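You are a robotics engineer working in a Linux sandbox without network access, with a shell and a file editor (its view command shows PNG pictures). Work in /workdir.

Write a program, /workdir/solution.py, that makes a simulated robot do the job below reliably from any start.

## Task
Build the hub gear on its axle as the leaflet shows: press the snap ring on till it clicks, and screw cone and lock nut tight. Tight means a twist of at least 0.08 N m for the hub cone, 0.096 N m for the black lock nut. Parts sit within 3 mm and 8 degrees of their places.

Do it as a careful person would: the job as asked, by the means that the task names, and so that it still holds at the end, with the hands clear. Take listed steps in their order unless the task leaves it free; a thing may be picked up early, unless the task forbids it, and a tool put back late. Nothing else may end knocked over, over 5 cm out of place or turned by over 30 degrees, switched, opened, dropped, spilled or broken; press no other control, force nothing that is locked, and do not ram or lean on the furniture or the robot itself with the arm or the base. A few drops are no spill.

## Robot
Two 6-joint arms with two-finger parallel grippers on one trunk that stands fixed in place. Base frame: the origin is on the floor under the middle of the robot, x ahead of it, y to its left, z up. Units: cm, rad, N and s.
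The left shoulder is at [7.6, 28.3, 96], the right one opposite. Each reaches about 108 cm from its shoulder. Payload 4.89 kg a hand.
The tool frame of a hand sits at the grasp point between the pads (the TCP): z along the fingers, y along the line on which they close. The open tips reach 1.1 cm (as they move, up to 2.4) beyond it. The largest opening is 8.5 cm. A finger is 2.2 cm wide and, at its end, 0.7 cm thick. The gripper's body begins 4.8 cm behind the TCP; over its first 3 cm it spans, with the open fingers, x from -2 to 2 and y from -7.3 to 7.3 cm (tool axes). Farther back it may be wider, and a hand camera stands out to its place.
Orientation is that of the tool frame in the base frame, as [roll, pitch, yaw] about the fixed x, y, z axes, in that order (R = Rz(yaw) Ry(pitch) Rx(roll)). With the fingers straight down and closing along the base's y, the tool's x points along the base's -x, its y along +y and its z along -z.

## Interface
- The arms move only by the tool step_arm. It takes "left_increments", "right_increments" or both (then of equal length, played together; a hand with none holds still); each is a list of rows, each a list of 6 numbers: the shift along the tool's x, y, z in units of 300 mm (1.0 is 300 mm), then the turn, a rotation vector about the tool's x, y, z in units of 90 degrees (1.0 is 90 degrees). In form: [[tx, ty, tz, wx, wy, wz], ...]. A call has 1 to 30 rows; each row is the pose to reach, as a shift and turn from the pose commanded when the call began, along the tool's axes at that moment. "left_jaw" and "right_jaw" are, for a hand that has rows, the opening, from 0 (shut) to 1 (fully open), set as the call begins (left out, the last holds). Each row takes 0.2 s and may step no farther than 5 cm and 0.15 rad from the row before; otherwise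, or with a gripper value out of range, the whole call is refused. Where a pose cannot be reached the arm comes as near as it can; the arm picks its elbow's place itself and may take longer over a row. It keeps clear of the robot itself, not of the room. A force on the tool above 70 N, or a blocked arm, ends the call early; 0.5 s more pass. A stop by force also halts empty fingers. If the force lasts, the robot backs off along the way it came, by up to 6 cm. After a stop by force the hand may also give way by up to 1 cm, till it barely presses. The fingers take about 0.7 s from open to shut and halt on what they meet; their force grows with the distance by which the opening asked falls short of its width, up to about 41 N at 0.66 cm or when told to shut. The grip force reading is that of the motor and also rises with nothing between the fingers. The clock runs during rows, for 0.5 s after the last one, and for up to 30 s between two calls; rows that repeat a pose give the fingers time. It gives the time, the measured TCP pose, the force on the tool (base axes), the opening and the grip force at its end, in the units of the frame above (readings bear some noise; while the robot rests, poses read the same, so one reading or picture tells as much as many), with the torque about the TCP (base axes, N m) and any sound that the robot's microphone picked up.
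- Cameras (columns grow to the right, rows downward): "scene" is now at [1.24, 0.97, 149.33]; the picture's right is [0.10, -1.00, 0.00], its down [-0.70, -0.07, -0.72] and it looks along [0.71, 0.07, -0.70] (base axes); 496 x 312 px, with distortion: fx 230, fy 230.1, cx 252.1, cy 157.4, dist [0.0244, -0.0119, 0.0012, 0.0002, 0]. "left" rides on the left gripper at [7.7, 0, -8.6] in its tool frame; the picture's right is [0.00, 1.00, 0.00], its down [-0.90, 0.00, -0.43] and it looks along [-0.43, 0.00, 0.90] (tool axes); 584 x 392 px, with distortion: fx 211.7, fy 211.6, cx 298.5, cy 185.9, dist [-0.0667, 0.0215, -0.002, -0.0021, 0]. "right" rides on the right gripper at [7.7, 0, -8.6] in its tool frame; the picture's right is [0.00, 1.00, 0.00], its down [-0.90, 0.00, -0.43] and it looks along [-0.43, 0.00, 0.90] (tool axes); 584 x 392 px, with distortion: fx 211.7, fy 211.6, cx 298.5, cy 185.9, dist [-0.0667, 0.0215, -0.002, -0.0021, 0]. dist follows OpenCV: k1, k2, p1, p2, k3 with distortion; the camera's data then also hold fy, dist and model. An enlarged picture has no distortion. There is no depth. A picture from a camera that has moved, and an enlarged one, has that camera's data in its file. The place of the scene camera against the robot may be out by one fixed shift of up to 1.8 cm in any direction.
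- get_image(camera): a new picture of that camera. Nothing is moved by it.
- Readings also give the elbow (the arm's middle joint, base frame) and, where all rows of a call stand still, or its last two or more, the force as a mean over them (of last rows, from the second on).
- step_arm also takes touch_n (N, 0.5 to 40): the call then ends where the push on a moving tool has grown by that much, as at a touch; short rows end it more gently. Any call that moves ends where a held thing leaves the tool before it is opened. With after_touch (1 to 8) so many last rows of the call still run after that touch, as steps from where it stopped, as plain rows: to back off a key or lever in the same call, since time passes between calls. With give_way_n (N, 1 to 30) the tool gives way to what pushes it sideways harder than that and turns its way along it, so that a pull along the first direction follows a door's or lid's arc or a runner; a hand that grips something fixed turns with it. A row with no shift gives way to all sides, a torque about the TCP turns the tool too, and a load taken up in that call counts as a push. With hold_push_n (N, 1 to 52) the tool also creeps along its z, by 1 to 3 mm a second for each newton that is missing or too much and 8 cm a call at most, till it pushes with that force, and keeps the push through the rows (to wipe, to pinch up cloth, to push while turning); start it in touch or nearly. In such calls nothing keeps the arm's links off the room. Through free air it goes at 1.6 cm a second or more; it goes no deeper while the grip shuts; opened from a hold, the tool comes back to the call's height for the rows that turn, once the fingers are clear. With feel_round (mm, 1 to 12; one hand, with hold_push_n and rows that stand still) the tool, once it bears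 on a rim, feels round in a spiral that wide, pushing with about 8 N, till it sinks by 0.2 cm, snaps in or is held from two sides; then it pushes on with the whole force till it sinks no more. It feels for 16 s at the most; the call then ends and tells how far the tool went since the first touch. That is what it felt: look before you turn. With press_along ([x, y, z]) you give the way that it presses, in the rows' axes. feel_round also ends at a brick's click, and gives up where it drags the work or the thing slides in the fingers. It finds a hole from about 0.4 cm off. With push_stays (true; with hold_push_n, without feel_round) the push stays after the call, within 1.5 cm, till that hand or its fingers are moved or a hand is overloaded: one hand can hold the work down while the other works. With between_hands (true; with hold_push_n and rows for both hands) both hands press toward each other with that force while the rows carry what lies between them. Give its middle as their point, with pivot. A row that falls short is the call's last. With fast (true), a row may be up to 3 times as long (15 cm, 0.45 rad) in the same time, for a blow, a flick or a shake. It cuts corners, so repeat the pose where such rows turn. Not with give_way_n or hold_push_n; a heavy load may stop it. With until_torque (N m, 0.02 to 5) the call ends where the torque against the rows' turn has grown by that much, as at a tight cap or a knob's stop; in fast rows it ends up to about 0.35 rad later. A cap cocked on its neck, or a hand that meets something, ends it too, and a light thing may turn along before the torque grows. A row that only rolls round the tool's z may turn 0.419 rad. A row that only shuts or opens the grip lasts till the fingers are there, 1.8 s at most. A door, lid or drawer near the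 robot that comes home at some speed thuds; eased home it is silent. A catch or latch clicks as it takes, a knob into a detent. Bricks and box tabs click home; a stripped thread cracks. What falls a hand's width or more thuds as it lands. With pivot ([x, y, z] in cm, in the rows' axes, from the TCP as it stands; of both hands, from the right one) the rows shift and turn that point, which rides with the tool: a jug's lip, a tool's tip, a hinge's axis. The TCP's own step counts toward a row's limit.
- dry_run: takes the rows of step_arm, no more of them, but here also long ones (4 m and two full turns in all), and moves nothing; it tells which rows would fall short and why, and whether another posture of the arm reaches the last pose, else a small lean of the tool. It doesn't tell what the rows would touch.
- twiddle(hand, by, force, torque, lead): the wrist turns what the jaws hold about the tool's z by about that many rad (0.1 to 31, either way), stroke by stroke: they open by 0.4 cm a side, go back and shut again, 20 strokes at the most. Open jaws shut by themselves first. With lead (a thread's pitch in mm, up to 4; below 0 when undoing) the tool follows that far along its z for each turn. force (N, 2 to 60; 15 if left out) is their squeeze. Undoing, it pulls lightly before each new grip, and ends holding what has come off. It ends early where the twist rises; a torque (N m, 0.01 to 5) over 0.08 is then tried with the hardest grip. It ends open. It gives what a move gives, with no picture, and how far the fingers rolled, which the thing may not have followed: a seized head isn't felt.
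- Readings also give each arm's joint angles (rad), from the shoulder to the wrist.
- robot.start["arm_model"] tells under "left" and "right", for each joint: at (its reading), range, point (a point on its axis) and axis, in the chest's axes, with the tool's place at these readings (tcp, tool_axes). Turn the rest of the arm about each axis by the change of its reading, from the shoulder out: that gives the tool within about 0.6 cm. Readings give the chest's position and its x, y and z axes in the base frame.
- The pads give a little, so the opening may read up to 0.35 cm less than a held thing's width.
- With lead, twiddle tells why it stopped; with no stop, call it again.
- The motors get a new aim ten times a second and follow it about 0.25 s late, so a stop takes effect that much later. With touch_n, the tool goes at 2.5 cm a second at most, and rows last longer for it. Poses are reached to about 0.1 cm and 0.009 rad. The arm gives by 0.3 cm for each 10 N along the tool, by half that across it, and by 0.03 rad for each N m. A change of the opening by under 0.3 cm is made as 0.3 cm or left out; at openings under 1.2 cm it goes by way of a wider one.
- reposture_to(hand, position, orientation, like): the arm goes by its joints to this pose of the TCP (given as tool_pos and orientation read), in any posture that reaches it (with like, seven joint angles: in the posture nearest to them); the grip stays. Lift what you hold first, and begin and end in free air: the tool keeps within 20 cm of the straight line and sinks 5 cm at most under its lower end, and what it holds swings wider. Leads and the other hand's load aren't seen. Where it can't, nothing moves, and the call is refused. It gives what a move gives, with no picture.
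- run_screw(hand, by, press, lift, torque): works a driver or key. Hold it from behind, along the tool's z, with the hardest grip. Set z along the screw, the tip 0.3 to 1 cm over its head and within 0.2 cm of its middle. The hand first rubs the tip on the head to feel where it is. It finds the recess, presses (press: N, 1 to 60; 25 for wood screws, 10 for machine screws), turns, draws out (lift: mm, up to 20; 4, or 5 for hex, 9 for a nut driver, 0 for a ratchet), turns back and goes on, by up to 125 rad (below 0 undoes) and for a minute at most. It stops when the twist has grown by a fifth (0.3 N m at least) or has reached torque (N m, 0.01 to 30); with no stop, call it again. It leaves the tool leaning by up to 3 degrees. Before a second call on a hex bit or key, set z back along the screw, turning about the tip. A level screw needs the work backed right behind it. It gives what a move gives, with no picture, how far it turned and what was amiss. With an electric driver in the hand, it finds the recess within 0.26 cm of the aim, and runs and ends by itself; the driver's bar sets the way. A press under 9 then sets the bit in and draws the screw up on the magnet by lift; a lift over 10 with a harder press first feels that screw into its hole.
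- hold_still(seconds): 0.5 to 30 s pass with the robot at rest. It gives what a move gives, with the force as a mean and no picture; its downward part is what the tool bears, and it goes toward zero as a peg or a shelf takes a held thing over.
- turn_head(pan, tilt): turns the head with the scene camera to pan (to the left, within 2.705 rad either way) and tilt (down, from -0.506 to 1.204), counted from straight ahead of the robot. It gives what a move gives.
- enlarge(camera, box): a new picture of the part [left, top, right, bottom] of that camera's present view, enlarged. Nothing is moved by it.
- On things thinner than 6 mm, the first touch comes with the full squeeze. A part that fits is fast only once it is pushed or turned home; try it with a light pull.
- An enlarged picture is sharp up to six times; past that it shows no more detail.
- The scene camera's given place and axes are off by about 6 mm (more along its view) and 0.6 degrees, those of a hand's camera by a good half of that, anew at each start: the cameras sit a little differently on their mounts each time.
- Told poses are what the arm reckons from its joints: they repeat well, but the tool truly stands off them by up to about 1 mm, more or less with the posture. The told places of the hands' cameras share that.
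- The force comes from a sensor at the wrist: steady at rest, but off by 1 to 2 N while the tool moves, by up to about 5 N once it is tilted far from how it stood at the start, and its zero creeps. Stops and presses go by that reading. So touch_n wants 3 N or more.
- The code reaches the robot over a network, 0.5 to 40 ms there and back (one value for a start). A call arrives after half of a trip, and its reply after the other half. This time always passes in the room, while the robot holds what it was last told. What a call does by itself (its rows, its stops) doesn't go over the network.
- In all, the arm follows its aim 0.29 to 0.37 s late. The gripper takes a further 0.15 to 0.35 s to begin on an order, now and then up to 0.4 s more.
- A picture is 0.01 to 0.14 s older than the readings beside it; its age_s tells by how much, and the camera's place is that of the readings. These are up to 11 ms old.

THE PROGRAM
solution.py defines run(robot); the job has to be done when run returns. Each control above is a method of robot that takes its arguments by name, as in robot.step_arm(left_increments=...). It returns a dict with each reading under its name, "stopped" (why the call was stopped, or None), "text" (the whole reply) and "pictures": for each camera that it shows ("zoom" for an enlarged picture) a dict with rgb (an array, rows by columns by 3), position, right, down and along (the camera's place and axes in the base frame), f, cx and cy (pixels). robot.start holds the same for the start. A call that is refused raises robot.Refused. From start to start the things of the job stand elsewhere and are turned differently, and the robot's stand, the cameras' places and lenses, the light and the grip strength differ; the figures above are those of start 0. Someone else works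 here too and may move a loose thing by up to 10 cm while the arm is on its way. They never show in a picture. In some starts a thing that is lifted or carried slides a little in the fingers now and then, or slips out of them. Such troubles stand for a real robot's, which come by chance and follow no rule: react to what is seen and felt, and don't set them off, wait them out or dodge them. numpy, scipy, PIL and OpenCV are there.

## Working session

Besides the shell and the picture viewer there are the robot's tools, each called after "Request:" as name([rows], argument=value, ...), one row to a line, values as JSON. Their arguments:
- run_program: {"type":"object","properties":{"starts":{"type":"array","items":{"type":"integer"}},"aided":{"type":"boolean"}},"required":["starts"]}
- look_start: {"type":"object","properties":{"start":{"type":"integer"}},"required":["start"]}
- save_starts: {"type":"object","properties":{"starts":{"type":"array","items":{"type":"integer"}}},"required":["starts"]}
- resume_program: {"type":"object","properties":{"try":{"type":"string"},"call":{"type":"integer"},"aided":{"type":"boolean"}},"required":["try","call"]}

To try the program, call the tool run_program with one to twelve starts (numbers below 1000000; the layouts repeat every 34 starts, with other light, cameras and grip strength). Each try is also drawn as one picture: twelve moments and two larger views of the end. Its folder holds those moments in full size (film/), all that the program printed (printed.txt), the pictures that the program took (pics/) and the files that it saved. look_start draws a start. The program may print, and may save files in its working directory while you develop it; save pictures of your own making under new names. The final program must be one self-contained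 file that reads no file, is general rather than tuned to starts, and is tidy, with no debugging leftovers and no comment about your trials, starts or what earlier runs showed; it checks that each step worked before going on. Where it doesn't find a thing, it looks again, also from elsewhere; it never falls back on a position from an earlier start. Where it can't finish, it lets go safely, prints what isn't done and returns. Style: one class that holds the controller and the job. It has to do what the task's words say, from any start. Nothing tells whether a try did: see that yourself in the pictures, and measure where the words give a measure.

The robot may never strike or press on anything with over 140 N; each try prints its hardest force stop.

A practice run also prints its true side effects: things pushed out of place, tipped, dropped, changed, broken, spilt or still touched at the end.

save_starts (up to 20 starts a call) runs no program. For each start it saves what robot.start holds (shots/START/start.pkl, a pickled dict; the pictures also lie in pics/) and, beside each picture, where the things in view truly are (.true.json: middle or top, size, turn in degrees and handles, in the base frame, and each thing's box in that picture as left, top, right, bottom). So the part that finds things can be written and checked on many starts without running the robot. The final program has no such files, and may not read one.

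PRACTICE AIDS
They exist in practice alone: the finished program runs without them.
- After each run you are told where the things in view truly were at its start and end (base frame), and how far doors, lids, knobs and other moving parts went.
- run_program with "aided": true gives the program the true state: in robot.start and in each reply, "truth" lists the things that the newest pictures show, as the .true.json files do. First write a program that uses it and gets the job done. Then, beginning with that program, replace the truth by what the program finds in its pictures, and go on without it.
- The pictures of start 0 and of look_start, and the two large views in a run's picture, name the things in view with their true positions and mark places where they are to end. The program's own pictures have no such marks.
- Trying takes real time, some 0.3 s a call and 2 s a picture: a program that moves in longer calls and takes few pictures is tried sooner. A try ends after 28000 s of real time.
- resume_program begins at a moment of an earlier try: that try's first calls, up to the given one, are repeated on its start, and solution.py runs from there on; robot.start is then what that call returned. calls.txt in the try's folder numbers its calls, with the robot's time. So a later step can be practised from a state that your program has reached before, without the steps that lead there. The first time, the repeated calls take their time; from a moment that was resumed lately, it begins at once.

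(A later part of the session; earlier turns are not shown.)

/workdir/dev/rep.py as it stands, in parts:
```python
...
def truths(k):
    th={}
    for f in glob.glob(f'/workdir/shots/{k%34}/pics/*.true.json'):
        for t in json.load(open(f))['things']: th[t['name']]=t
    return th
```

```bash
cd /workdir && cat src/h_job.py; cat dev/hooks.py dev/exp7.py dev/build.sh dev/lg.sh dev/fake.py dev/off.py dev/show.py dev/ed.py
```

```text
    # ------------------------------------------------------------ planning a grip

    def seat_poses(self, part):
        """The poses in which a part may end."""
        base = self.stand
        if part.guide == "planet carrier" or part.name == "clutch":
            carrier = self.where["planet carrier"]
            base = pose([*carrier[:2, 3], self.stand[2, 3]], UP * yaw_of(carrier))
        count = part.form.fold if part.form.fold > 1 or part.name == "snap ring" else 16
        return [base @ part.seat @ pose(turn=UP * 2 * np.pi * k / count) for k in range(count)]

    def over_axle(self, T, gap):
        """A part's pose raised till its underside is that far over the axle's end."""
        return shifted(T, UP * (self.stand[2, 3] + AXLE_TOP + gap - T[2, 3]))

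    def on_stand(self, T):
        x, y, z = apply(inverse(self.stand), T[:3, 3])
        return np.hypot(x, y) < 3.5 and z > 3

    def way_out(self, T, tool):
        """The shift that lifts a part clear, as nearly upward as the pads' faces allow."""
        height = self.over_axle(T, 1.5)[2, 3] - T[2, 3] if self.on_stand(T) else 3.5
        return unit(UP - tool[2, 1] * tool[:3, 1]) * height

    def let_go_height(self, tool_at_seat, boxes, points):
        """How far above its seat a part must be let go for the hand to stay clear."""
        lowest = np.inf
        for rise in (9, 7, 5.5, 4.5, 3.5, 3, 2.5, 2.1, 1.8, 1.5, 1.3, 1.1, 0.9, 0.7, 0.55, 0.4, 0.3, 0.2, 0.1, 0):
            if self.clearance(shifted(tool_at_seat, UP * rise), boxes, points) < 0.07:
                break
            lowest = rise
        return lowest

    def plan(self, part):
        """The best hand, grip and seat for a part, or None."""
        lying = self.where[part.name]
        poses = [lying, lying @ pose(UP * part.form.height, [0, np.pi, 0])][:1 + part.reversible]
        there, at_stand = self.obstacles(part.name, lying), self.obstacles(part.name, self.stand)
        wide, narrow = self.hand_boxes(part.width + 0.9, part.width + 0.3), self.hand_boxes(part.width + 0.4)
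        chosen, lowest = None, np.inf
        for (cost, grip), T, hand in product(grips(part), [T for T in poses if T[2, 2] > -0.7], HANDS):
            if cost >= lowest:
                break
            take = T @ grip
            approach = [shifted(take, share * self.way_out(T, take)) for share in (0, 0.15, 0.4, 1)]
            spare = self.spare(hand, take, approach[-1])
            cost += 0.15 * abs(self.posture(hand, take).roll) + 0.3 * (hand in self.parked) + 3 * (1 + take[2, 2])
            if spare < 0.25 or cost >= lowest or take[2, 2] > -0.3 or abs(take[2, 1]) > 0.6:
                continue
            gap = self.clearance(take, wide, there)
            cost += 5 * max(0.25 - gap, 0)
            if gap < -0.03 or cost >= lowest or not self.is_free(hand, approach, wide, there, min(gap, 0.1) - 0.02):
                continue
            for seat in self.seat_poses(part):
                put = seat @ grip
                least = self.spare(hand, put, self.over_axle(seat, 1.6) @ grip)
                total = cost + 0.15 * abs(self.posture(hand, put).roll) + 0.3 * max(3.0 - least, 0)
                if least > 0.25 and total < lowest:
                    drop = self.let_go_height(put, narrow, at_stand)
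                    total += drop * (0.5 if part.guide == "axle" else 1.5)
                    if drop < 2.6 and total < lowest:
                        chosen, lowest = Record(hand=hand, lying=T, grip=grip, seat=seat, drop=drop, gap=gap, spare=least, cost=total), total
        return chosen

    # ------------------------------------------------------------ taking and fitting a part

    def take(self, part, plan):
        """Picks a part up, after a last look at it."""
        hand, form, T = plan.hand, part.form, plan.lying
        out = self.way_out(T, T @ plan.grip)
        self.travel(hand, shifted(T @ plan.grip, out), jaw=min(part.width + 2.5, OPEN))
        view = self.look(hand, apply(T, UP * form.height / 2), form.radius + 0.6)
        view.screens = self.stack() if self.on_stand(T) else []
        score, T = locate([view], form, T, [0.3, 0.3, 0, 0, 0, 0.05 * bool(form.fold)])
        self.note("pre " + part.name, view, form, T, score, (T - plan.lying)[:3, 3])
        if score < 0.35:
            raise RuntimeError(f"the {part.name} is not where it was")
        self.where[part.name], take = T, T @ plan.grip
        self.move(hand, shifted(take, 0.75 * out), jaw=part.width + 0.9)
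        self.move(hand, take, step=0.5, touch_n=6)
        self.log("down", (inverse(take) @ self.tool(hand))[:3, 3], self.force(hand))
        if np.linalg.norm((self.tool(hand) - take)[:3, 3]) > 0.3:
            raise RuntimeError(f"something is in the way of the {part.name}")
        self.set_jaw(hand, 0)
        self.log("grip", self.opening(hand), self.reading[f"{hand}_grip_force"], self.force(hand))
        if abs(self.opening(hand) - part.width) > 0.3:
            raise RuntimeError(f"the {part.name} is not gripped as meant")
        self.held[hand] = Record(part=part, pose=inverse(self.tool(hand)) @ self.where.pop(part.name))
        self.move(hand, shifted(take, out), step=0.8)
        self.see_held(hand)

    def stack(self, without=None):
        """The shapes and poses of the axle and what is on it."""
        return [(AXLE, self.stand)] * (without != "axle") + [(PART[name].form, self.where[name])
                                                             for name in self.built if name != without]

    def holds(self, hand):
        return bool(self.held[hand]) and self.opening(hand) > 0.7 * self.held[hand].part.width

    def see_held(self, hand):
        """Sees how a part sits between the pads, where it may have slid and tipped."""
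        load = self.held[hand]
        if not self.holds(hand):
            raise RuntimeError(f"the {load.part.name} slipped out of the fingers")
        form, tool = load.part.form, self.tool(hand)
        view = self.look(hand, apply(tool @ load.pose, UP * form.height / 2), form.radius + 0.5)
        view.camera = facing(0) @ inverse(tool) @ view.camera
        guess, slack = facing(0) @ load.pose, [0.3, 0.3, 0.2, 0.03, 0.1, 0.1 * bool(form.fold)]
        score, T = locate([view], form, guess, [0.3, 0.3, 0.02, 0.01, 0.01, slack[5]], 0.25)
        self.log("tight", score, (T - guess)[:3, 3])
        score, T = settle([view], form, T, slack)
        slid = best(locate([view], form, nudge(guess, [0, 0, z, 0, tip, 0], form.height / 2), slack, 0.6)
                    for z, tip in product((-0.3, 0, 0.3), (-0.3, -0.15, 0, 0.15, 0.3)))
        if slid[0] > score + 0.1 + form.wire:
            score, T = slid
        self.note("held " + load.part.name, view, form, T, score, (T - guess)[:3, 3], np.degrees(turn_of(T @ inverse(guess))), self.truth(load.part))
        if score < 0.3:
            raise RuntimeError(f"the {load.part.name} sits badly in the fingers")
        load.pose = inverse(facing(0)) @ T

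    def see_guide(self, hand, seat):
        """Looks past a held part at what it is to go onto; gives the seat, corrected."""
        load = self.held[hand]
        guide = load.part.guide
        form, T = (AXLE, self.stand) if guide == "axle" else (PART[guide].form, self.where[guide])
        middle = apply(T, UP * (form.height - 1.0))
        above = self.over_axle(seat, 1.6) @ inverse(load.pose)
        points, boxes = self.obstacles(near=seat), self.hand_boxes(self.opening(hand), load=load)
        if self.spare(hand, above, seat @ inverse(load.pose)) < 0:
            raise RuntimeError(f"the {load.part.name} cannot be brought over the axle in this grip")
        choices = [(-9.0, above)]
        for distance in (0, 1.5, 3, 4.5, 6):
            for offset in around(distance, np.arange(12 if distance else 1) * np.pi / 6):
                goal = shifted(above, [*offset, 0])
                if self.spare(hand, goal) < 0.3 or not self.is_free(hand, [goal], boxes, points, 0.5):
                    continue
                camera = self.camera_pose(hand, goal)
                trial = Record(f=100.0, centre=np.array([130.0, 85.0]), size=np.array([260, 170]), camera=camera,
                               blind=np.zeros((170, 260), np.uint8), screens=[(load.part.form, goal @ load.pose)])
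                blind_fingers(trial, goal, self.opening(hand))
                relative = inverse(camera) @ T
                share = len(outline(trial, form, relative)[0]) / len(seen_edges(form, inverse(relative)[:3, 3]))
                slant = np.arccos(unit(camera[:3, 3] - middle)[2])
                choices.append((4 * share - abs(slant - 0.3) - 0.03 * distance, goal))
        self.travel(hand, best(choices)[1])
        self.see_held(hand)
        view = self.look(hand, middle, max(form.radius + 0.6, 1.8))
        view.screens = self.stack(guide) + [(load.part.form, self.tool(hand) @ load.pose)]
        yaws = (0, -0.15, 0.15) if form.fold else (0,)
        score, found = best(locate([view], form, T @ pose(turn=UP * yaw), [0.2, 0.2, 0.03, 0, 0, 0.1 * bool(form.fold)])
                            for yaw in yaws)
        self.note("guide " + guide, view, form, found, score, (found - T)[:3, 3], np.degrees(yaw_of(inverse(T) @ found)))
        if score < 0.3:
            raise RuntimeError(f"the {guide} is not where it was")
        found[2, 3] = T[2, 3]
        if guide == "axle":
            self.stand = found
        else:
            self.where[guide] = found
        if guide == "planet carrier":
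            return found @ inverse(T) @ seat
        return placed(seat, [*found[:2, 3], seat[2, 3]])

    def rise(self, hand, seat):
        """How far a held part is above its seat."""
        return (self.tool(hand) @ self.held[hand].pose - seat)[2, 3]

    def sink(self, hand, seat, start, end, ledges, **options):
        """Lowers a held part between two heights over its seat, slowly where it may catch."""
        heights = [start]
        while heights[-1] > end:
            nearest = min(abs(heights[-1] - ledge - 0.1) for ledge in (*ledges, end))
            heights.append(max(heights[-1] - (0.15 if nearest < 0.45 else 0.45), end))
        rows = [shifted(seat, UP * height) @ inverse(self.held[hand].pose) for height in heights]
        return self.follow(hand, self.line(hand, self.aim[hand], rows[0], 0.5) + rows, **options)

    def fit_on(self, hand, seat):
        """Lowers a held part as far as the fingers can follow it; gives its seat."""
        part = self.held[hand].part
        top = AXLE_TOP - part.seat[2, 3]
        ledges = [top] * (part.form.tubes[0, 0] < 0.6 and not part.seat[:2, 3].any()) + [part.catch] * bool(part.catch)
        for attempt, offset in enumerate([(0, 0), (0, 0), (0, 0), (0.13, 0), (-0.13, 0), (0, 0), (0, 0.13), (0, -0.13)]):
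            if attempt in (0, 2, 5):
                seat = self.see_guide(hand, seat)
                self.move(hand, self.over_axle(seat, 1.2) @ inverse(self.held[hand].pose))
            drop = self.let_go_height(seat @ inverse(self.held[hand].pose), self.hand_boxes(part.width + 0.4),
                                      self.obstacles(near=seat)) + 0.04
            if drop > 3:
                break
            aim = shifted(seat, [*offset, 0])
            self.sink(hand, aim, self.rise(hand, seat), drop, ledges, touch_n=6)
            self.log("  sunk", self.rise(hand, seat), drop, ledges, (self.tool(hand) @ self.held[hand].pose - aim)[:2, 3], self.force(hand), self.truth(part))
            before = np.inf
            while drop + 0.15 < self.rise(hand, seat) < before - 0.2:
                before = self.rise(hand, seat)
                self.sink(hand, aim, before, drop, [*ledges, before], touch_n=10, give_way_n=3)
                self.log("  pushed", self.rise(hand, seat), (self.tool(hand) @ self.held[hand].pose - aim)[:2, 3], self.force(hand), self.truth(part))
            if not self.holds(hand):
                raise RuntimeError(f"the {part.name} slipped out of the fingers")
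            if self.rise(hand, seat) < max(drop + 0.2, min(ledges) - 0.4):
                return seat
            self.note("stuck", self.look(hand, (self.tool(hand) @ self.held[hand].pose)[:3, 3], 3), part.form, self.tool(hand) @ self.held[hand].pose, 0)
            lift = top + 1.6 - self.rise(hand, seat) if attempt in (1, 4, 7) else 0.6
            self.move(hand, shifted(self.aim[hand], UP * lift), step=0.8)
        raise RuntimeError(f"the {part.name} does not go on")

    def let_go(self, hand, lift):
        """Opens the fingers a little and draws them straight up."""
        self.set_jaw(hand, self.opening(hand) + 0.45)
        self.held[hand] = None
        self.move(hand, shifted(self.aim[hand], UP * lift), step=1.2)

    def way_off_axle(self, hand):
        return max(self.stand[2, 3] + AXLE_TOP + 4.0 - self.aim[hand][2, 3], 0.5)

    def check_seated(self, hand, part, seat, play):
        """Looks from two sides whether a part sits level on the axle, at most by play above its seat."""
        self.where[part.name] = seat
        form, middle = part.form, apply(seat, UP * part.form.height)
        side, views = np.arctan2(*(self.camera_pose(hand, self.aim[hand])[:2, 3] - middle[:2])[::-1]), []
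        side = np.pi + np.clip(wrap(side - np.pi), -1.0, 1.0)
        for x, y in (around(0.3, [side + 0.5])[0], around(0.75, [side - 0.5])[0]):
            self.view_from(hand, middle, [x, y, 1], 15)
            views.append(self.look(hand, middle, form.radius + 1.0))
            views[-1].screens = self.stack(part.name)
        score, T = locate(views, form, seat, [0.2, 0.2, 0.1, 0, 0, 0.2 * bool(form.fold)])
        turns = np.arange(3) * 2 * np.pi / 3 / form.fold if form.fold else [0]
        other = best(locate(views, form, seat @ pose(UP * z, UP * turn), [0.3, 0.3, 0.4, 0.15, 0.15, 0.2])
                     for z, turn in product((0, 0.3, 0.6, 1.0, 1.6), turns))
        if other[0] > score + 0.1 + form.wire:
            score, T = other
        for view in views: self.note("after " + part.name, view, form, T, score, (T - seat)[:3, 3], np.degrees(turn_of(inverse(seat) @ T)), self.truth(part))
        if score < 0.3 - form.wire:
            self.where[part.name] = placed(seat, self.stand[:3, 3])
            raise RuntimeError(f"the {part.name} is not on the axle")
        self.where[part.name], miss = T, (T - seat)[:3, 3]
        if np.hypot(*miss[:2]) > 0.3 or miss[2] > play or lean_of(T) > 0.12:
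            raise RuntimeError(f"the {part.name} does not sit right")

    def mount_part(self, part, search):
        """Takes a part from where it lies to its seat and checks it there."""
        if search:
            self.find(part)
        plan = self.plan(part)
        if not plan:
            raise RuntimeError(f"the {part.name} cannot be gripped where it lies")
        self.log('PLAN', part.name, plan.hand, plan.cost, 'lean', 180 - np.degrees(lean_of(plan.grip)), 'drop', plan.drop, 'gap', plan.gap, 'spare', plan.spare)
        self.take(part, plan)
< truncated lines 249-269 >
... shifted(T, UP * 0.5))
        self.move(hand, shifted(T, UP * -0.3), step=0.2, touch_n=6)
        self.log("touch", (self.tool(hand) - T)[:3, 3], self.force(hand), self.sounds)
        for force in (36, 52):
            if "snap" not in self.sounds:
                self.follow(hand, [self.aim[hand]] * 4, hold_push_n=force, press_along=(-UP @ T[:3, :3]).tolist())
                self.log("press", force, (self.tool(hand) - T)[:3, 3], self.force(hand), self.opening(hand), self.sounds)
        self.move(hand, shifted(T, UP * 4), jaw=opening + 0.6)
        if "snap" not in self.sounds:
            raise RuntimeError("the snap ring did not click")

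    def turning_pose(self, part):
        """The hand that can turn a nut on the axle, its pose at the start of a stroke and the stroke's angle."""
        nut = self.where[part.name]
        points, boxes = self.obstacles(part.name, nut), self.hand_boxes(part.width + 0.9)
        for lean in SMALL_LEANS:
            stroke, choices = np.pi if lean < 0.08 else np.pi / 3, []
            for hand, k in product(HANDS, range(6)):
                down = facing(yaw_of(nut) + k * np.pi / 3) @ pose([0, 0, -tip_reach(part.width)])
                tips = nut[:3, 3] + UP * (part.low + 0.08 + 0.8 * lean)
                start = pose(tips, lean * np.cross(self.posture(hand, shifted(down, tips)).outward, UP)) @ down
                poses = [start @ pose(turn=UP * stroke * share) for share in np.linspace(0, 1, 13)]
                if (self.spare(hand, *poses, shifted(start, UP * 2.2)) > 0.15
                        and self.is_free(hand, poses, boxes, points, 0)):
                    choices.append((-abs(self.posture(hand, poses[6]).roll) - (hand in self.parked), (hand, start)))
            if choices:
                return (*best(choices)[1], stroke)
        raise RuntimeError(f"the {part.name} is out of reach")

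    def screw(self, part):
        """Turns a nut down its thread, stroke by stroke, till it twice holds the twist."""
        hand, start, stroke = self.turning_pose(part)
        left = self.where[part.name][2, 3] - (self.stand @ part.seat)[2, 3]
        self.travel(hand, shifted(start, UP * 2.2), jaw=part.width + 1.0)
        turned, held = 0.0, 0
        while held < 2 and turned * PITCH / 2 / np.pi < left + 0.3:
            self.move(hand, shifted(start, -UP * min(turned * PITCH / 2 / np.pi, left))
                      @ pose(turn=UP * wrap(turned, np.pi / 3)), step=0.6)
            reply = self.order("twiddle", hand=hand, by=stroke, lead=10 * PITCH, torque=TWIST[part.name])
            self.aim[hand], self.aim_weight[hand] = self.tool(hand), 1
            self.log("twiddled", turned, (self.tool(hand) - start)[:3, 3], wrap(yaw_of(inverse(start) @ self.tool(hand)) - turned - reply["fingers rolled"], np.pi / 3), self.force(hand), self.opening(hand))
            turned += reply["fingers rolled"]
            held = held + 1 if "twist" in (reply["stopped"] or "") else 0
            if reply["stopped"] and not held:
                break
        self.move(hand, shifted(self.aim[hand], UP * self.way_off_axle(hand)), step=0.6, jaw=part.width + 1.0)
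        seat = pose([*self.where[part.name][:2, 3], (self.stand @ part.seat)[2, 3]],
                    UP * (yaw_of(self.where[part.name]) - turned))
        self.check_seated(hand, part, seat, 0.2)
        if held < 2:
            raise RuntimeError(f"the {part.name} is not tight")

import pickle, time, traceback, json
np.set_printoptions(suppress=True, linewidth=200, precision=3)
class Dev(HubBuilder):
    n = 0
    def __init__(self, robot):
        self.lf = open('log.txt', 'w'); self.cf = open('replies.txt', 'w'); self.calls = 0; self.t0 = time.time(); self.true = {}
        for c in ('left', 'right', 'scene'):
            if c not in robot.start.setdefault('pictures', {}):
                r = robot.get_image(camera=c); robot.start['pictures'][c] = r['pictures'][c]
        if 'left_tool_pos' not in robot.start:
            robot.start.update({k: v for k, v in robot.hold_still(seconds=0.5).items() if k != 'pictures'})
        super().__init__(robot)
    def log(self, *a):
        print('[%d %.0fs %.0fr]' % (self.calls, self.reading['clock'], time.time() - self.t0), *[round(float(x), 3) if isinstance(x, (float, np.floating)) else x for x in a], file=self.lf, flush=True)
    def order(self, control, **a):
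        r = super().order(control, **a); self.calls += 1
        print('##', self.calls, control, {k: (v if 'incr' not in k else (len(v), np.round(v[-1], 4).tolist())) for k, v in a.items()}, '\n' + r['text'], file=self.cf, flush=True)
        odd = [l for l in r['text'].split('\n') if not l.startswith(('clock', 'left_', 'right_', 'chest', 'head', 'left joints', 'right joints')) and 'times; it has' not in l]
        if odd: self.log('   >>', control, odd)
        return r
    def note(self, name, view, form, T, score, *more):
        self.n += 1; fn = '%03d_%s' % (self.n, name.replace(' ', '_'))
        self.log(fn, score, *more)
        ok, png = cv2.imencode('.png', view.rgb)
        pickle.dump(dict(png=png, f=view.f, centre=view.centre, told=view.told, camera=view.camera, blind=cv2.imencode('.png', view.blind)[1], screens=[(vars(f), t) for f, t in view.screens], form=vars(form) if form else None, T=T, board=self.board, score=score, truth=self.reading.get('truth'), reading={k: v for k, v in self.reading.items() if k.startswith(('left_', 'right_'))}), open(fn + '.pkl', 'wb'))
    def true_pose(self, part):
        c = [t for t in self.reading.get('truth', []) if part.name.startswith(t['name']) and (t['name'] == 'planet gear' or t['name'] == part.name)]
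        if not c: return None
        return c[min(int(part.name[-1]) - 1, len(c) - 1)] if part.name[-1].isdigit() else c[0]
    def truth(self, part):
        t = self.true_pose(part)
        if t is None: return ''
        return 'TRUE %s z %s yaw %.0f tilt %s' % (apply(inverse(self.board), t['centre'])[:2].round(2), np.round(np.array(t['foot_top_z']) - 75.2, 1), wrap(t['yaw'] + 90 - np.degrees(yaw_of(self.board)), 360), t['tilt'])
    def snapshot(self, tag):
        self.log('STATE', tag)
        d = dict(offset={k: v.tolist() for k, v in self.offset.items()}, mount={k: v.tolist() for k, v in self.mount.items()}, fix={k: v.tolist() for k, v in self.fix.items()}, board=self.board.tolist(), stand=self.stand.tolist(), leaflet=self.leaflet.tolist(), where={k: v.tolist() for k, v in self.where.items()}, built=self.built, parked=list(self.parked), calls=self.calls,
                 held={h: l and (l.part.name, l.pose.tolist()) for h, l in self.held.items()})
        open('state_%d.txt' % self.calls, 'w').write(repr(d))
    def restore(self, d):
        self.fix = {k: np.array(v) for k, v in d['fix'].items()}; self.board = np.array(d['board']); self.where = {k: np.array(v) for k, v in d['where'].items()}
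        self.stand = np.array(d.get('stand', d['board'])); self.leaflet = np.array(d.get('leaflet', pose([0, -.5, 0])))
        self.mount = {k: np.array(v) for k, v in d['mount'].items()}
        self.offset = {k: np.array(v) for k, v in d['offset'].items()}
        self.aim = {h: self.tool(h) for h in HANDS}
        self.built = d['built']; self.parked = set(d['parked']); self.calls = d['calls']
        self.held = {h: l and Record(part=PART[l[0]], pose=np.array(l[1])) for h, l in d['held'].items()}
    def true_board(self):
        s = self
        A = np.array([p.home[:2, 3] for p in LANDMARKS if s.true_pose(p)]); Q = np.array([s.true_pose(p)['centre'][:2] for p in LANDMARKS if s.true_pose(p)])
        a = A - A.mean(0); b = Q - Q.mean(0); th = np.arctan2((a[:, 0] * b[:, 1] - a[:, 1] * b[:, 0]).sum(), (a * b).sum())
        return pose([*Q.mean(0), 75.2], UP * th) @ pose([*-A.mean(0), 0])

def run(robot):
    s = Dev(robot)
    try:
        views = s.map_bench()
        for v in views: s.note('tile', v, None, None, 0)
        s.take_stock(views); s.snapshot('stock')
        if abs(s.board[0, 3] - 90.6) < .5:
            try: s.find(PART['clutch spring'])
            except RuntimeError as e: s.log(e)
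        for p in PARTS[-3:]:
            s.mount_part(p, p.name in LOOSE); s.built.append(p.name); s.snapshot(p.name)
            if not p.flats: continue
            s.screw(p); s.snapshot('tight')
            h, start, _ = s.turning_pose(p)
            def st(): return yaw_of(inverse(start) @ s.tool(h)), s.force(h), s.reading[h + '_wrist_torque'][2], s.opening(h)
            s.travel(h, shifted(start, UP * 2.2), jaw=2.6); s.move(h, start, step=.6); s.log('before', *st()); s.set_jaw(h, 0); s.log('gripped', *st())
            limit = 1.5 if p.name == 'lock nut' or s.board[0, 3] < 78 else .13
            for k in range(1, 70):
                if abs(s.reading[h + '_wrist_torque'][2]) > limit or 'crack' in s.sounds: break
                s.follow(h, [start @ pose(turn=UP * .03 * k)] * 2); s.log('step', *st())
            s.set_jaw(h, 2.6); s.log('open', *st()); s.move(h, shifted(s.aim[h], UP * 3))
            if 'crack' in s.sounds: break
        s.park(h)
    except Exception:
        s.log(traceback.format_exc())
#!/bin/bash
# build.sh main.py [statefile]
cd /workdir
cat src/[a-y]_*.py dev/hooks.py > solution.py
if [ -n "$2" ]; then echo "STATE = $(cat $2)" >> solution.py; else echo "STATE = None" >> solution.py; fi
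cat $1 >> solution.py
python3 -m py_compile solution.py
#!/bin/bash
# lg.sh rundir  -> compact log
grep -v "_tile\|calib\|tight\|_board\|_close\|taken\|~~~\|\^^^\|^  File\|^    " $1/log.txt | sed -E 's/; the commanded.*//; s/np.float64\(([0-9]\.[0-9]{0,2})[0-9]*\)/\1/g; s/the force on the tool changed by as much as was asked/touch/; s/ +/ /g; s/\[ /[/g; s/^\[([0-9]+) [0-9]+s [0-9]+r\]/\1/; s/(\.[0-9]{2})[0-9]+/\1/g' | cut -c1-${2:-160}
# offline HubBuilder with a fake robot
exec(open('/workdir/dev/rep.py').read())
exec(''.join(open(f).read() for f in sorted(glob.glob('/workdir/src/[f-y]_*.py'))))
def builder(start,state=None):
    s=HubBuilder(Record(start=pickle.load(open(f'/workdir/shots/{start%34}/start.pkl','rb')))); s.log=print; s.note=lambda *a:None
    if state:
        d=eval(open(state).read())
        for k in ('fix','where','mount','offset'): setattr(s,k,{a:np.array(b) for a,b in d[k].items()})
        s.board=np.array(d['board']); s.stand=np.array(d.get('stand',d['board'])); s.leaflet=np.array(d.get('leaflet',pose([0,-.5,0]))); s.built=d['built']; s.parked=set(d['parked'])
    return s
import glob,json,sys,os,time
for f in sorted(glob.glob('/workdir/src/[a-e]_*.py')): exec(compile(open(f).read(),f,'exec'))
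np.set_printoptions(suppress=True,linewidth=170,precision=3)
def load(p,fix=np.eye(4)):
    d=json.load(open(p+'.json')); d['rgb']=cv2.imread(p+'.png')[:,:,::-1]
    v=make_view(d,fix,np.zeros(3)); v.meta=d; v.name=p.split('/')[-1]; return v
def draw(v,items,edges=False,scale=1,crop=None):
    im=cv2.resize(np.ascontiguousarray(v.rgb[:,:,::-1]),None,fx=scale,fy=scale,interpolation=cv2.INTER_CUBIC)
    P=lambda p:tuple(np.rint((p+.5)*scale-.5).astype(int))
    if edges:
        for p in v.points: cv2.circle(im,P(p),0,(255,255,0),-1)
    for form,T in items:
        _,uv,an=outline(v,form,inverse(v.camera)@T); _,ok=nearest_edges(v,uv,an,1.5)
        for p,o in zip(uv,ok): cv2.circle(im,P(p),1 if scale>1 else 0,(0,255,0) if o else (0,0,255),-1)
    if crop:
        form,T=items[0]; m=apply(T,[0,0,form.height/2]); c=project(v,m)
        r=1.25*np.hypot(form.radius,form.height/2)*v.f/apply(inverse(v.camera),m)[2]
        k=crop/(2*r)
        im=cv2.warpAffine(np.ascontiguousarray(v.rgb[:,:,::-1]),np.array([[k,0,crop/2-k*c[0]],[0,k,crop/2-k*c[1]]]),(crop,crop),flags=cv2.INTER_LINEAR)
        for form,T in items:
            _,uv,an=outline(v,form,inverse(v.camera)@T); _,ok=nearest_edges(v,uv,an,1.5)
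            for p,o in zip(uv,ok):
                q=np.rint((p-c)*k+crop/2).astype(int); cv2.rectangle(im,tuple(q),tuple(q+(crop>250)),(0,255,0) if o else (0,0,255),-1)
    return im
def tile(ims,cols,out='/workdir/pics/m.png',labels=None):
    H=max(i.shape[0] for i in ims);W=max(i.shape[1] for i in ims); rows=(len(ims)+cols-1)//cols
    o=np.zeros((rows*H,cols*W,3),np.uint8)
    for k,i in enumerate(ims):
        o[k//cols*H:k//cols*H+i.shape[0],k%cols*W:k%cols*W+i.shape[1]]=i
        if labels: cv2.putText(o,labels[k],(k%cols*W+2,k//cols*H+12),0,0.42,(0,255,255),1,cv2.LINE_AA)
    cv2.imwrite(out,o)
def ortho(v,T,half,size=440,grid=None,halfy=None):
    """plane z=0 of frame T; x up the page is T's x, right is -y"""
    hy=halfy or half; k=size/(2*half); W=int(2*hy*k)
    a,b=np.meshgrid(hy-(np.arange(W)+.5)/k,half-(np.arange(size)+.5)/k)
    uv=project(v,apply(T,np.stack([b,a,0*a],-1))).astype(np.float32)
    g=cv2.remap(np.ascontiguousarray(v.rgb[:,:,::-1]),uv[...,0],uv[...,1],cv2.INTER_LINEAR)
    g=(255*(g/255.)**.75).astype(np.uint8)
    if grid:
        for t in np.arange(-int(hy/grid),int(hy/grid)+1)*grid:
            u=min(W-1,int((hy-t)*k)); g[::5,u]=(255,255,0); cv2.putText(g,'%g'%round(t,2),(u-8,size-3),0,.35,(255,255,255))
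        for t in np.arange(-int(half/grid),int(half/grid)+1)*grid:
            u=min(size-1,int((half-t)*k)); g[u,::5]=(255,255,0); cv2.putText(g,'%g'%round(t,2),(0,u+4),0,.35,(255,255,255))
    return g
def tri(obs):
    A=np.zeros((3,3));b=np.zeros(3)
    for v,uv in obs:
        d=unit(v.camera[:3,:3]@np.r_[(np.array(uv)-v.centre)/v.f,1]); M=np.eye(3)-np.outer(d,d); A+=M; b+=M@v.camera[:3,3]
    return np.linalg.solve(A,b)
import pickle
def loadp(f):
    d=pickle.load(open(f,'rb')); rgb=cv2.imdecode(d['png'],1); pts,an=find_edges(rgb)
    v=Record(rgb=rgb,f=d['f'],centre=d['centre'],size=np.array(rgb.shape[1::-1]),told=d['told'],camera=d['camera'],points=pts,angles=an,blind=cv2.imdecode(d['blind'],0),screens=[(Record(**{'side_on':None,**a}),t) for a,t in d['screens']],trees={},maps={},name=os.path.basename(f)[:-4],meta=d)
    return v,(Record(**{'side_on':None,**d['form']}) if d['form'] else None),d['T']
exec(open('/workdir/dev/off.py').read())
# show.py cols scale files
ims=[];lab=[];k=float(sys.argv[2])
for f in sys.argv[3:]:
    v,form,T=loadp(f); im=cv2.resize(np.ascontiguousarray(v.rgb[:,:,::-1]),None,fx=k,fy=k,interpolation=cv2.INTER_AREA if k<1 else cv2.INTER_CUBIC)
    cs,_=cv2.findContours(cv2.resize(v.blind,None,fx=k,fy=k),cv2.RETR_LIST,cv2.CHAIN_APPROX_SIMPLE); cv2.drawContours(im,cs,-1,(255,128,0),1)
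    if form is not None and T is not None:
        _,uv,an=outline(v,form,inverse(v.camera)@T); _,ok=nearest_edges(v,uv,an,1.5)
        for p,o in zip(uv,ok): cv2.circle(im,tuple(np.rint((p+.5)*k-.5).astype(int)),0 if k<1.3 else 1,(0,255,0) if o else (0,0,255),-1)
    ims.append(im); lab.append(v.name+' %.2f'%v.meta['score'])
tile(ims,int(sys.argv[1]),labels=lab)
def sub(f,a,b):
    f='/workdir/'+f; s=open(f).read(); assert a in s,(f,a); open(f,'w').write(s.replace(a,b))
def cut(f,a,b,new):
    f='/workdir/'+f; s=open(f).read(); i=s.index(a); j=s.index(b,i+1) if b else len(s); open(f,'w').write(s[:i]+new+s[j:])
```

```bash
cd /workdir && sed -n 243,275p src/h_job.py; cat dev/rep.py; ls runs | tr '\n' ' '; du -sh runs
```

```text
            self.find(part)
        plan = self.plan(part)
        if not plan:
            raise RuntimeError(f"the {part.name} cannot be gripped where it lies")
        self.log('PLAN', part.name, plan.hand, plan.cost, 'lean', 180 - np.degrees(lean_of(plan.grip)), 'drop', plan.drop, 'gap', plan.gap, 'spare', plan.spare)
        self.take(part, plan)
        seat = self.fit_on(plan.hand, plan.seat)
        self.let_go(plan.hand, self.way_off_axle(plan.hand))
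        self.check_seated(plan.hand, part, seat, 0.9 if part.name in TWIST else 0.28)

    # ------------------------------------------------------------ snap ring and threads

    def press_snap_ring(self, hand):
        """Presses on the ring with both fingertips till it is heard to snap."""
        part = PART["snap ring"]
        ring, opening = self.where[part.name], 3.6
        top, points, boxes = apply(ring, UP * part.form.height), self.obstacles(near=ring), self.hand_boxes(opening)
        choices = []
        for lean, heading in product(SMALL_LEANS, np.radians(np.arange(-90, 91, 15))):
            T = pose(top) @ facing(heading, lean) @ pose([-PAD * min(lean / 0.06, 1), 0, -tip_reach(opening)])
            if self.spare(hand, T, shifted(T, UP * 4)) > 0.2 and self.is_free(hand, [shifted(T, UP)], boxes, points, 0.1):
                choices.append((-lean - 0.01 * abs(self.posture(hand, T).roll), T))
        if not choices:
            raise RuntimeError("the snap ring is out of reach")
        T = best(choices)[1]
        self.travel(hand, shifted(T, UP * 4), jaw=opening)
        self.move(hand, shifted(T, UP * 0.5))
        self.move(hand, shifted(T, UP * -0.3), step=0.2, touch_n=6)
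        self.log("touch", (self.tool(hand) - T)[:3, 3], self.force(hand), self.sounds)
        for force in (36, 52):
            if "snap" not in self.sounds:
                self.follow(hand, [self.aim[hand]] * 4, hold_push_n=force, press_along=(-UP @ T[:3, :3]).tolist())
                self.log("press", force, (self.tool(hand) - T)[:3, 3], self.force(hand), self.opening(hand), self.sounds)
exec(open('/workdir/dev/off.py').read())
import re
def replies(run):
    out=[]
    for blk in open(run+'/replies.txt').read().split('## ')[1:]:
        L=blk.strip().split('\n'); n,c,a=L[0].split(' ',2); d=dict(n=int(n),control=c,args=eval(a),other=[])
        for l in L[1:]:
            k,_,v=l.partition(': ')
            try: d[k]=eval(v)
            except Exception: d['other'].append(l)
        out.append(d)
    return out
def tool(d,h): return pose(d[h+'_tool_pos'],Rotation.from_euler('xyz',d[h+'_orientation']).as_rotvec())
def tb(k):
    tr=json.load(open(glob.glob(f'/workdir/shots/{k}/pics/*scene.true.json')[0])); tr=tr if isinstance(tr,list) else tr['things']
    A=[];Q=[]
    for p in LANDMARKS:
        c=[t for t in tr if t['name']==p.name]
        if c: A.append(p.home[:2,3]);Q.append(c[0]['centre'][:2])
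    A=np.array(A);Q=np.array(Q);a=A-A.mean(0);b=Q-Q.mean(0);th=np.arctan2((a[:,0]*b[:,1]-a[:,1]*b[:,0]).sum(),(a*b).sum())
    return pose([*Q.mean(0),75.2],UP*th)@pose([*-A.mean(0),0])

def tiles(run):
    V=[loadp(f)[0] for f in sorted(glob.glob(run+'/*tile.pkl'))]
    st=eval(open(sorted(glob.glob(run+'/state_*'),key=os.path.getmtime)[0]).read())
    for v in V:
        h=min(HANDS,key=lambda h:np.abs((inverse(v.told)@v.camera-st['fix'][h])[:3,:3]).sum())
        blind_fingers(v,v.camera@inverse(np.array(st['mount'][h])@st['fix'][h]),8.5)
    return V,st
def truths(k):
    th={}
    for f in glob.glob(f'/workdir/shots/{k%34}/pics/*.true.json'):
        for t in json.load(open(f))['things']: th[t['name']]=t
    return th
003_start0 004_start18 005_start11 006_start11 007_start11 008_start11 009_start11 010_start11 011_start11 012_start11 013_start0 013_start1 013_start2 013_start3 013_start4 013_start5 013_start6 013_start7 013_start8 013_start9 014_start1 015_start10 015_start12 015_start13 015_start14 015_start15 015_start16 015_start17 015_start18 015_start19 015_start5 016_start11 016_start14 016_start18 016_start6 016_start8 1.1G	runs
```

```bash
cd /workdir && dev/lg.sh runs/016_start6 200 | uniq -f2 | head -70
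```

```text
69 stock planet carrier 0.63 (array([3.51, 10.79, 0.02]), 0.0)
69 stock gear ring 0.74 (array([2.80, 26.10, 0.03]), 0.0)
69 stock ball ring 0.63 (array([3.18, -10.38, -0.01]), 0.0)
69 stock driver 0.73 (array([6.99, -29.59, -0.00]), 0.0)
69 stock hub cone 0.64 (array([-14.44, -30.85, -0.95]), np.float64(25.20))
69 stock clutch spring 0.29 (array([9.37, 26.85, -0.48]), np.float64(93.08))
69 STATE stock
75 033_find_clutch_spring 0.13 [8.48 26.78 -1.24] 0.0
87 candidate [8.45 26.85] 0.22
93 036_find_clutch_spring 0.12 [8.63 26.81 -1.24] 0.0
133 candidate [8.6 26.85] 0.17
133 candidate [21.2 -24.15] 0.0
133 the clutch spring is not to be found
141 039_find_hub_cone 0.55 [-14.42 -30.78 -0.89] 26.15
141 PLAN hub cone left 1.36 lean 5.0 drop 0 gap 0.20 spare 3.36
145 042_pre_hub_cone 0.63 [-0.03 0.01 0. ]
147 down [0.04 -0.02 0.03] [0. -0.2 0.3]
148 grip 1.6 47.0 [-0.2 -0.5 1.5]
150 043_held_hub_cone 0.73 [0.36 -0.02 -0.35] [0.56 -4.21 0.90] 
153 044_held_hub_cone 0.74 [-0.01 -0.00 0.01] [-0.62 0.20 0.25] 
154 045_guide_axle 0.80 [-0.02 -0.00 0.00] 0.0
156 >> step_arm ["stopped in row 12 (left hand): touch
156 sunk 2.58 0.04 [2.95] [-0.00 -0.01 ] [0.4 -0.5 1. ] 
157 >> step_arm ["stopped in row 8 (left hand): touch
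157 pushed 2.58 [-0.01 -0.01 ] [0. -0.3 1.3] 
158 046_stuck 0
160 >> step_arm ["stopped in row 10 (left hand): touch
160 sunk 2.58 0.04 [2.95] [-0.03 -0.04 ] [0.2 -0.3 0.5] 
161 >> step_arm ["stopped in row 8 (left hand): touch
161 pushed 2.58 [-0.04 -0.04 ] [0.2 0. 1. ] 
162 047_stuck 0
165 048_held_hub_cone 0.74 [0.00 -0.00 0.02] [-0.02 -0.24 -0.25] 
166 049_guide_axle 0.80 [-0.00 0.00 0.00] 0.0
168 >> step_arm ["stopped in row 12 (left hand): touch
168 sunk 2.61 0.04 [2.95] [0.01 -0.04] [0.2 -0.4 1.3] 
169 >> step_arm ["stopped in row 8 (left hand): touch
169 pushed 2.61 [0.00 -0.04] [0.2 -0.1 1.3] 
170 050_stuck 0
172 >> step_arm ["stopped in row 10 (left hand): touch
172 sunk 2.58 0.04 [2.95] [0.07 -0.04] [0.3 -0.1 0.6] 
173 >> step_arm ["stopped in row 8 (left hand): touch
173 pushed 2.58 [0.06 -0.04] [-0.7 -0.2 1.1] 
174 051_stuck 0
176 >> step_arm ["stopped in row 10 (left hand): touch
176 sunk 2.61 0.04 [2.95] [0.10 -0.06] [0.3 -0.7 0.4] 
177 >> step_arm ["stopped in row 8 (left hand): touch
177 pushed 2.61 [0.10 -0.06] [-0.3 -0.3 0.9] 
178 052_stuck 0
181 053_held_hub_cone 0.71 [-0.04 -0.00 0.00] [-0.07 -0.03 -0.11] 
182 054_guide_axle 0.84 [0.02 -0.01 0.00] 0.0
184 >> step_arm ["stopped in row 12 (left hand): touch
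184 sunk 2.59 0.04 [2.95] [0.14 -0.04] [0.3 -0.4 0.8] 
185 >> step_arm ["stopped in row 8 (left hand): touch
185 pushed 2.59 [0.13 -0.04] [0.2 0.3 1.1] 
186 055_stuck 0
188 >> step_arm ["stopped in row 10 (left hand): touch
188 sunk 2.61 0.04 [2.95] [0.12 -0.09] [0.1 -0.1 1.1] 
189 >> step_arm ["stopped in row 8 (left hand): touch
189 pushed 2.61 [0.11 -0.09] [0.4 -0.2 1.3] 
190 056_stuck 0
192 >> step_arm ["stopped in row 9 (left hand): touch
192 sunk 2.62 0.04 [2.95] [0.14 -0.08] [0.3 -0.6 1. ] 
193 >> step_arm ["stopped in row 8 (left hand): touch
193 pushed 2.62 [0.13 -0.08] [-0.2 -0.2 1.1] 
194 057_stuck 0
195 Traceback (most recent call last):
RuntimeError: the hub cone does not go on
```

```bash
cd /workdir && python3 dev/show.py 2 1 runs/016_start6/04[2346]*.pkl; ls runs/*/*held*.pkl | wc -l; ls runs/*/*held*.pkl | sed 's/.*held_//' | sort | uniq -c
```

```text
114
      2 ball_cage.pkl
      2 ball_ring.pkl
      2 carrier_plate.pkl
      2 clutch.pkl
      2 clutch_spring.pkl
      2 driver.pkl
      2 gear_ring.pkl
     35 hub_cone.pkl
      2 hub_sprocket.pkl
     20 lock_nut.pkl
     24 lock_washer.pkl
      4 planet_carrier.pkl
      2 planet_gear_1.pkl
      2 planet_gear_2.pkl
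      2 planet_gear_3.pkl
      2 planet_gear_4.pkl
      2 snap_ring.pkl
      2 spring_collar.pkl
      3 sun_gear.pkl
```

View /workdir/pics/m.png

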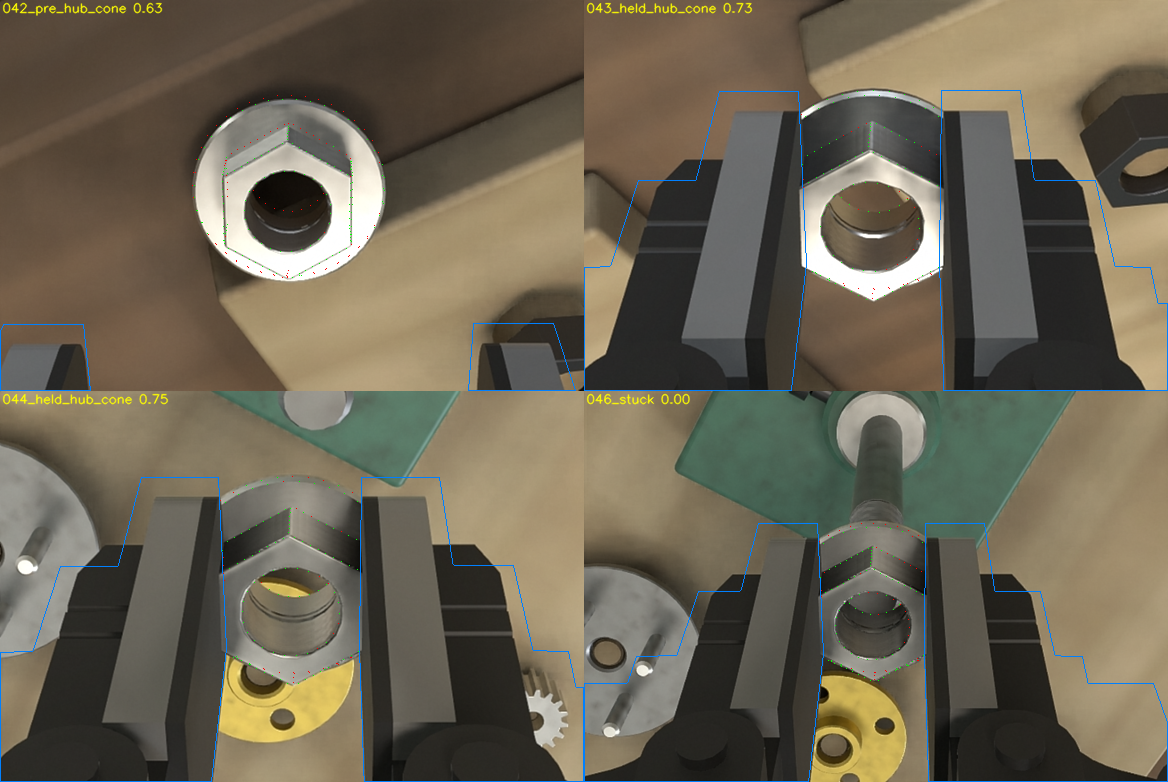

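```bash
cd /workdir && cat > dev/t.py <<'E'
exec(open('/workdir/dev/rep.py').read())
for n in ('hub cone','lock nut','lock washer','spring collar','clutch spring','driver','sun gear'):
    print(n,[ (k,truths(k)[n]['size']) for k in range(20) if n in truths(k) and truths(k)[n]['tilt']<3][:12])
print(truths(6).keys())
E
python3 dev/t.py; for d in runs/015_* runs/016_*; do echo $d; grep -A3 " grip " $d/log.txt | grep -v ">>" | grep "grip\|tight\|held" | head -3 | cut -c1-200; done
```

```text
hub cone []
lock nut []
lock washer [(0, [2.0, 1.9, 0.2]), (1, [2.0, 1.9, 0.2]), (2, [2.0, 1.9, 0.2]), (3, [2.0, 1.9, 0.2]), (4, [2.0, 1.9, 0.2]), (5, [2.0, 1.9, 0.2]), (6, [2.0, 1.9, 0.2]), (7, [2.0, 1.9, 0.2]), (8, [2.0, 1.9, 0.2]), (9, [2.0, 1.9, 0.2]), (10, [2.0, 1.9, 0.2]), (11, [2.0, 1.9, 0.2])]
spring collar [(0, [1.6, 1.5, 0.4]), (1, [1.6, 1.5, 0.4]), (2, [1.6, 1.5, 0.4]), (3, [1.6, 1.5, 0.4]), (4, [1.6, 1.5, 0.4]), (5, [1.6, 1.5, 0.4]), (6, [1.6, 1.5, 0.4]), (7, [1.6, 1.5, 0.4]), (8, [1.6, 1.5, 0.4]), (9, [1.6, 1.5, 0.4]), (10, [1.6, 1.5, 0.4]), (11, [1.6, 1.5, 0.4])]
clutch spring [(0, [1.4, 1.4, 1.4]), (1, [1.4, 1.4, 1.4]), (2, [1.4, 1.4, 1.4]), (3, [1.4, 1.4, 1.4]), (4, [1.4, 1.4, 1.4]), (5, [1.4, 1.4, 1.4]), (7, [1.4, 1.4, 1.4]), (8, [1.4, 1.4, 1.4]), (9, [1.4, 1.4, 1.4]), (10, [1.4, 1.4, 1.4]), (11, [1.4, 1.4, 1.4]), (12, [1.4, 1.4, 1.4])]
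driver [(3, [5.0, 5.0, 2.3]), (4, [5.0, 5.0, 2.3]), (5, [5.0, 5.0, 2.3]), (6, [5.0, 5.0, 2.3]), (7, [5.0, 5.0, 2.3]), (8, [5.0, 5.0, 2.3]), (9, [5.0, 5.0, 2.3]), (10, [5.0, 5.0, 2.3]), (11, [5.0, 5.0, 2.3]), (13, [5.0, 5.0, 2.3]), (14, [5.0, 5.0, 2.3]), (16, [5.0, 5.0, 2.3])]
sun gear [(0, [1.5, 1.5, 1.0]), (1, [1.5, 1.5, 1.0]), (2, [1.5, 1.5, 1.0]), (3, [1.5, 1.5, 1.0]), (4, [1.5, 1.5, 1.0]), (5, [1.5, 1.5, 1.0]), (6, [1.5, 1.5, 1.0]), (7, [1.5, 1.5, 1.0]), (8, [1.5, 1.5, 1.0]), (9, [1.5, 1.5, 1.0]), (10, [1.5, 1.5, 1.0]), (11, [1.5, 1.5, 1.0])]
dict_keys(['planet carrier', 'sun gear', 'planet gear', 'carrier plate', 'gear ring', 'clutch', 'clutch spring', 'spring collar', 'ball ring', 'ball cage', 'driver', 'hub sprocket', 'lock washer'])
runs/015_start10
[82 171s 214r] grip 1.59 41.8 [ 0.4 -0.3 -1.1]
[84 173s 217r] tight 0.601 [-0.001  0.028  0.   ]
[84 173s 217r] 037_held_hub_cone 0.667 [ 0.095  0.012 -0.107] [-0.324 -1.61  -0.205] 
runs/015_start12
[144 267s 286r] grip 1.59 39.0 [ 0.6 -0.9 -0.1]
[146 270s 289r] tight 0.702 [-0.007  0.093 -0.003]
[146 270s 289r] 043_held_hub_cone 0.697 [ 0.018  0.1   -0.037] [ 0.656 -0.017  2.182] 
runs/015_start13
[83 168s 190r] grip 1.59 46.0 [-0.3 -0.6  1. ]
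[85 170s 192r] tight 0.748 [0.054 0.042 0.002]
[85 170s 194r] 037_held_hub_cone 0.79 [0.043 0.047 0.04 ] [ 0.288 -1.075  0.937] 
runs/015_start14
[83 184s 222r] grip 1.59 44.7 [-0.8  1.   2.7]
[85 186s 225r] tight 0.724 [0.007 0.003 0.003]
[85 186s 226r] 037_held_hub_cone 0.787 [-0.035 -0.003  0.071] [-0.336 -0.398  0.549] 
runs/015_start15
[83 174s 222r] grip 1.6 40.8 [0.  0.  0.5]
[85 176s 225r] tight 0.586 [-0.093  0.005 -0.005]
[85 176s 226r] 037_held_hub_cone 0.8 [ 0.273  0.004 -0.377] [ 0.22  -3.499 -0.129] 
runs/015_start16
[83 178s 227r] grip 1.6 50.5 [0.6 0.3 2.5]
[85 180s 231r] tight 0.401 [ 0.103 -0.019  0.   ]
[85 180s 232r] 037_held_hub_cone 0.594 [ 0.021  0.01  -0.089] [ 0.985  1.842 -0.133] 
runs/015_start17
[82 171s 217r] grip 1.59 47.0 [-1.2  0.9  0.5]
[84 173s 220r] tight 0.579 [-0.013  0.024  0.   ]
[84 173s 220r] 037_held_hub_cone 0.712 [ 0.298  0.009 -0.329] [-0.27  -2.522  0.36 ] 
runs/015_start18
runs/015_start19
[82 167s 213r] grip 1.6 47.6 [0.6 0.6 0.6]
[84 170s 216r] tight 0.371 [-0.071 -0.036 -0.001]
[84 170s 216r] 037_held_hub_cone 0.701 [ 0.192 -0.02  -0.226] [ 0.214 -4.163 -0.765] 
runs/015_start5
[83 172s 212r] grip 1.59 38.5 [0.5 0.8 0.9]
[85 174s 214r] tight 0.652 [-0.009 -0.006 -0.005]
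[85 174s 214r] 037_held_hub_cone 0.694 [ 0.049 -0.024 -0.054] [-0.813 -1.251 -1.396] 
runs/016_start11
[82 178s 201r] grip 1.6 50.7 [-0.5  2.1 -1.5]
[84 180s 205r] tight 0.612 [0.012 0.024 0.005]
[84 180s 206r] 037_held_hub_cone 0.813 [ 0.228  0.032 -0.148] [ 0.085 -4.58   0.002] 
runs/016_start14
[85 202s 205r] grip 1.59 44.6 [-1.3  1.1  2.8]
[87 204s 209r] tight 0.672 [ 0.038 -0.046 -0.   ]
[87 204s 210r] 037_held_hub_cone 0.692 [ 0.011 -0.045  0.039] [-0.28  -0.04   0.457] 
runs/016_start18
[82 176s 193r] grip 1.6 50.8 [0.1 0.  0. ]
[84 178s 196r] tight 0.636 [-0.044 -0.043 -0.   ]
[84 178s 196r] 037_held_hub_cone 0.732 [-0.237 -0.057  0.198] [-0.166  1.64   0.421] 
runs/016_start6
[148 319s 283r] grip 1.6 47.0 [-0.2 -0.5  1.5]
[150 321s 286r] tight 0.568 [-0.002 -0.003 -0.001]
[150 321s 286r] 043_held_hub_cone 0.73 [ 0.362 -0.027 -0.355] [ 0.566 -4.211  0.903] 
runs/016_start8
[82 175s 188r] grip 1.6 39.8 [-1.1 -0.7 -0.2]
[84 177s 191r] tight 0.728 [ 0.037 -0.003 -0.001]
[84 177s 192r] 037_held_hub_cone 0.756 [ 0.006 -0.005  0.05 ] [ 0.397 -0.304  0.124] 
```

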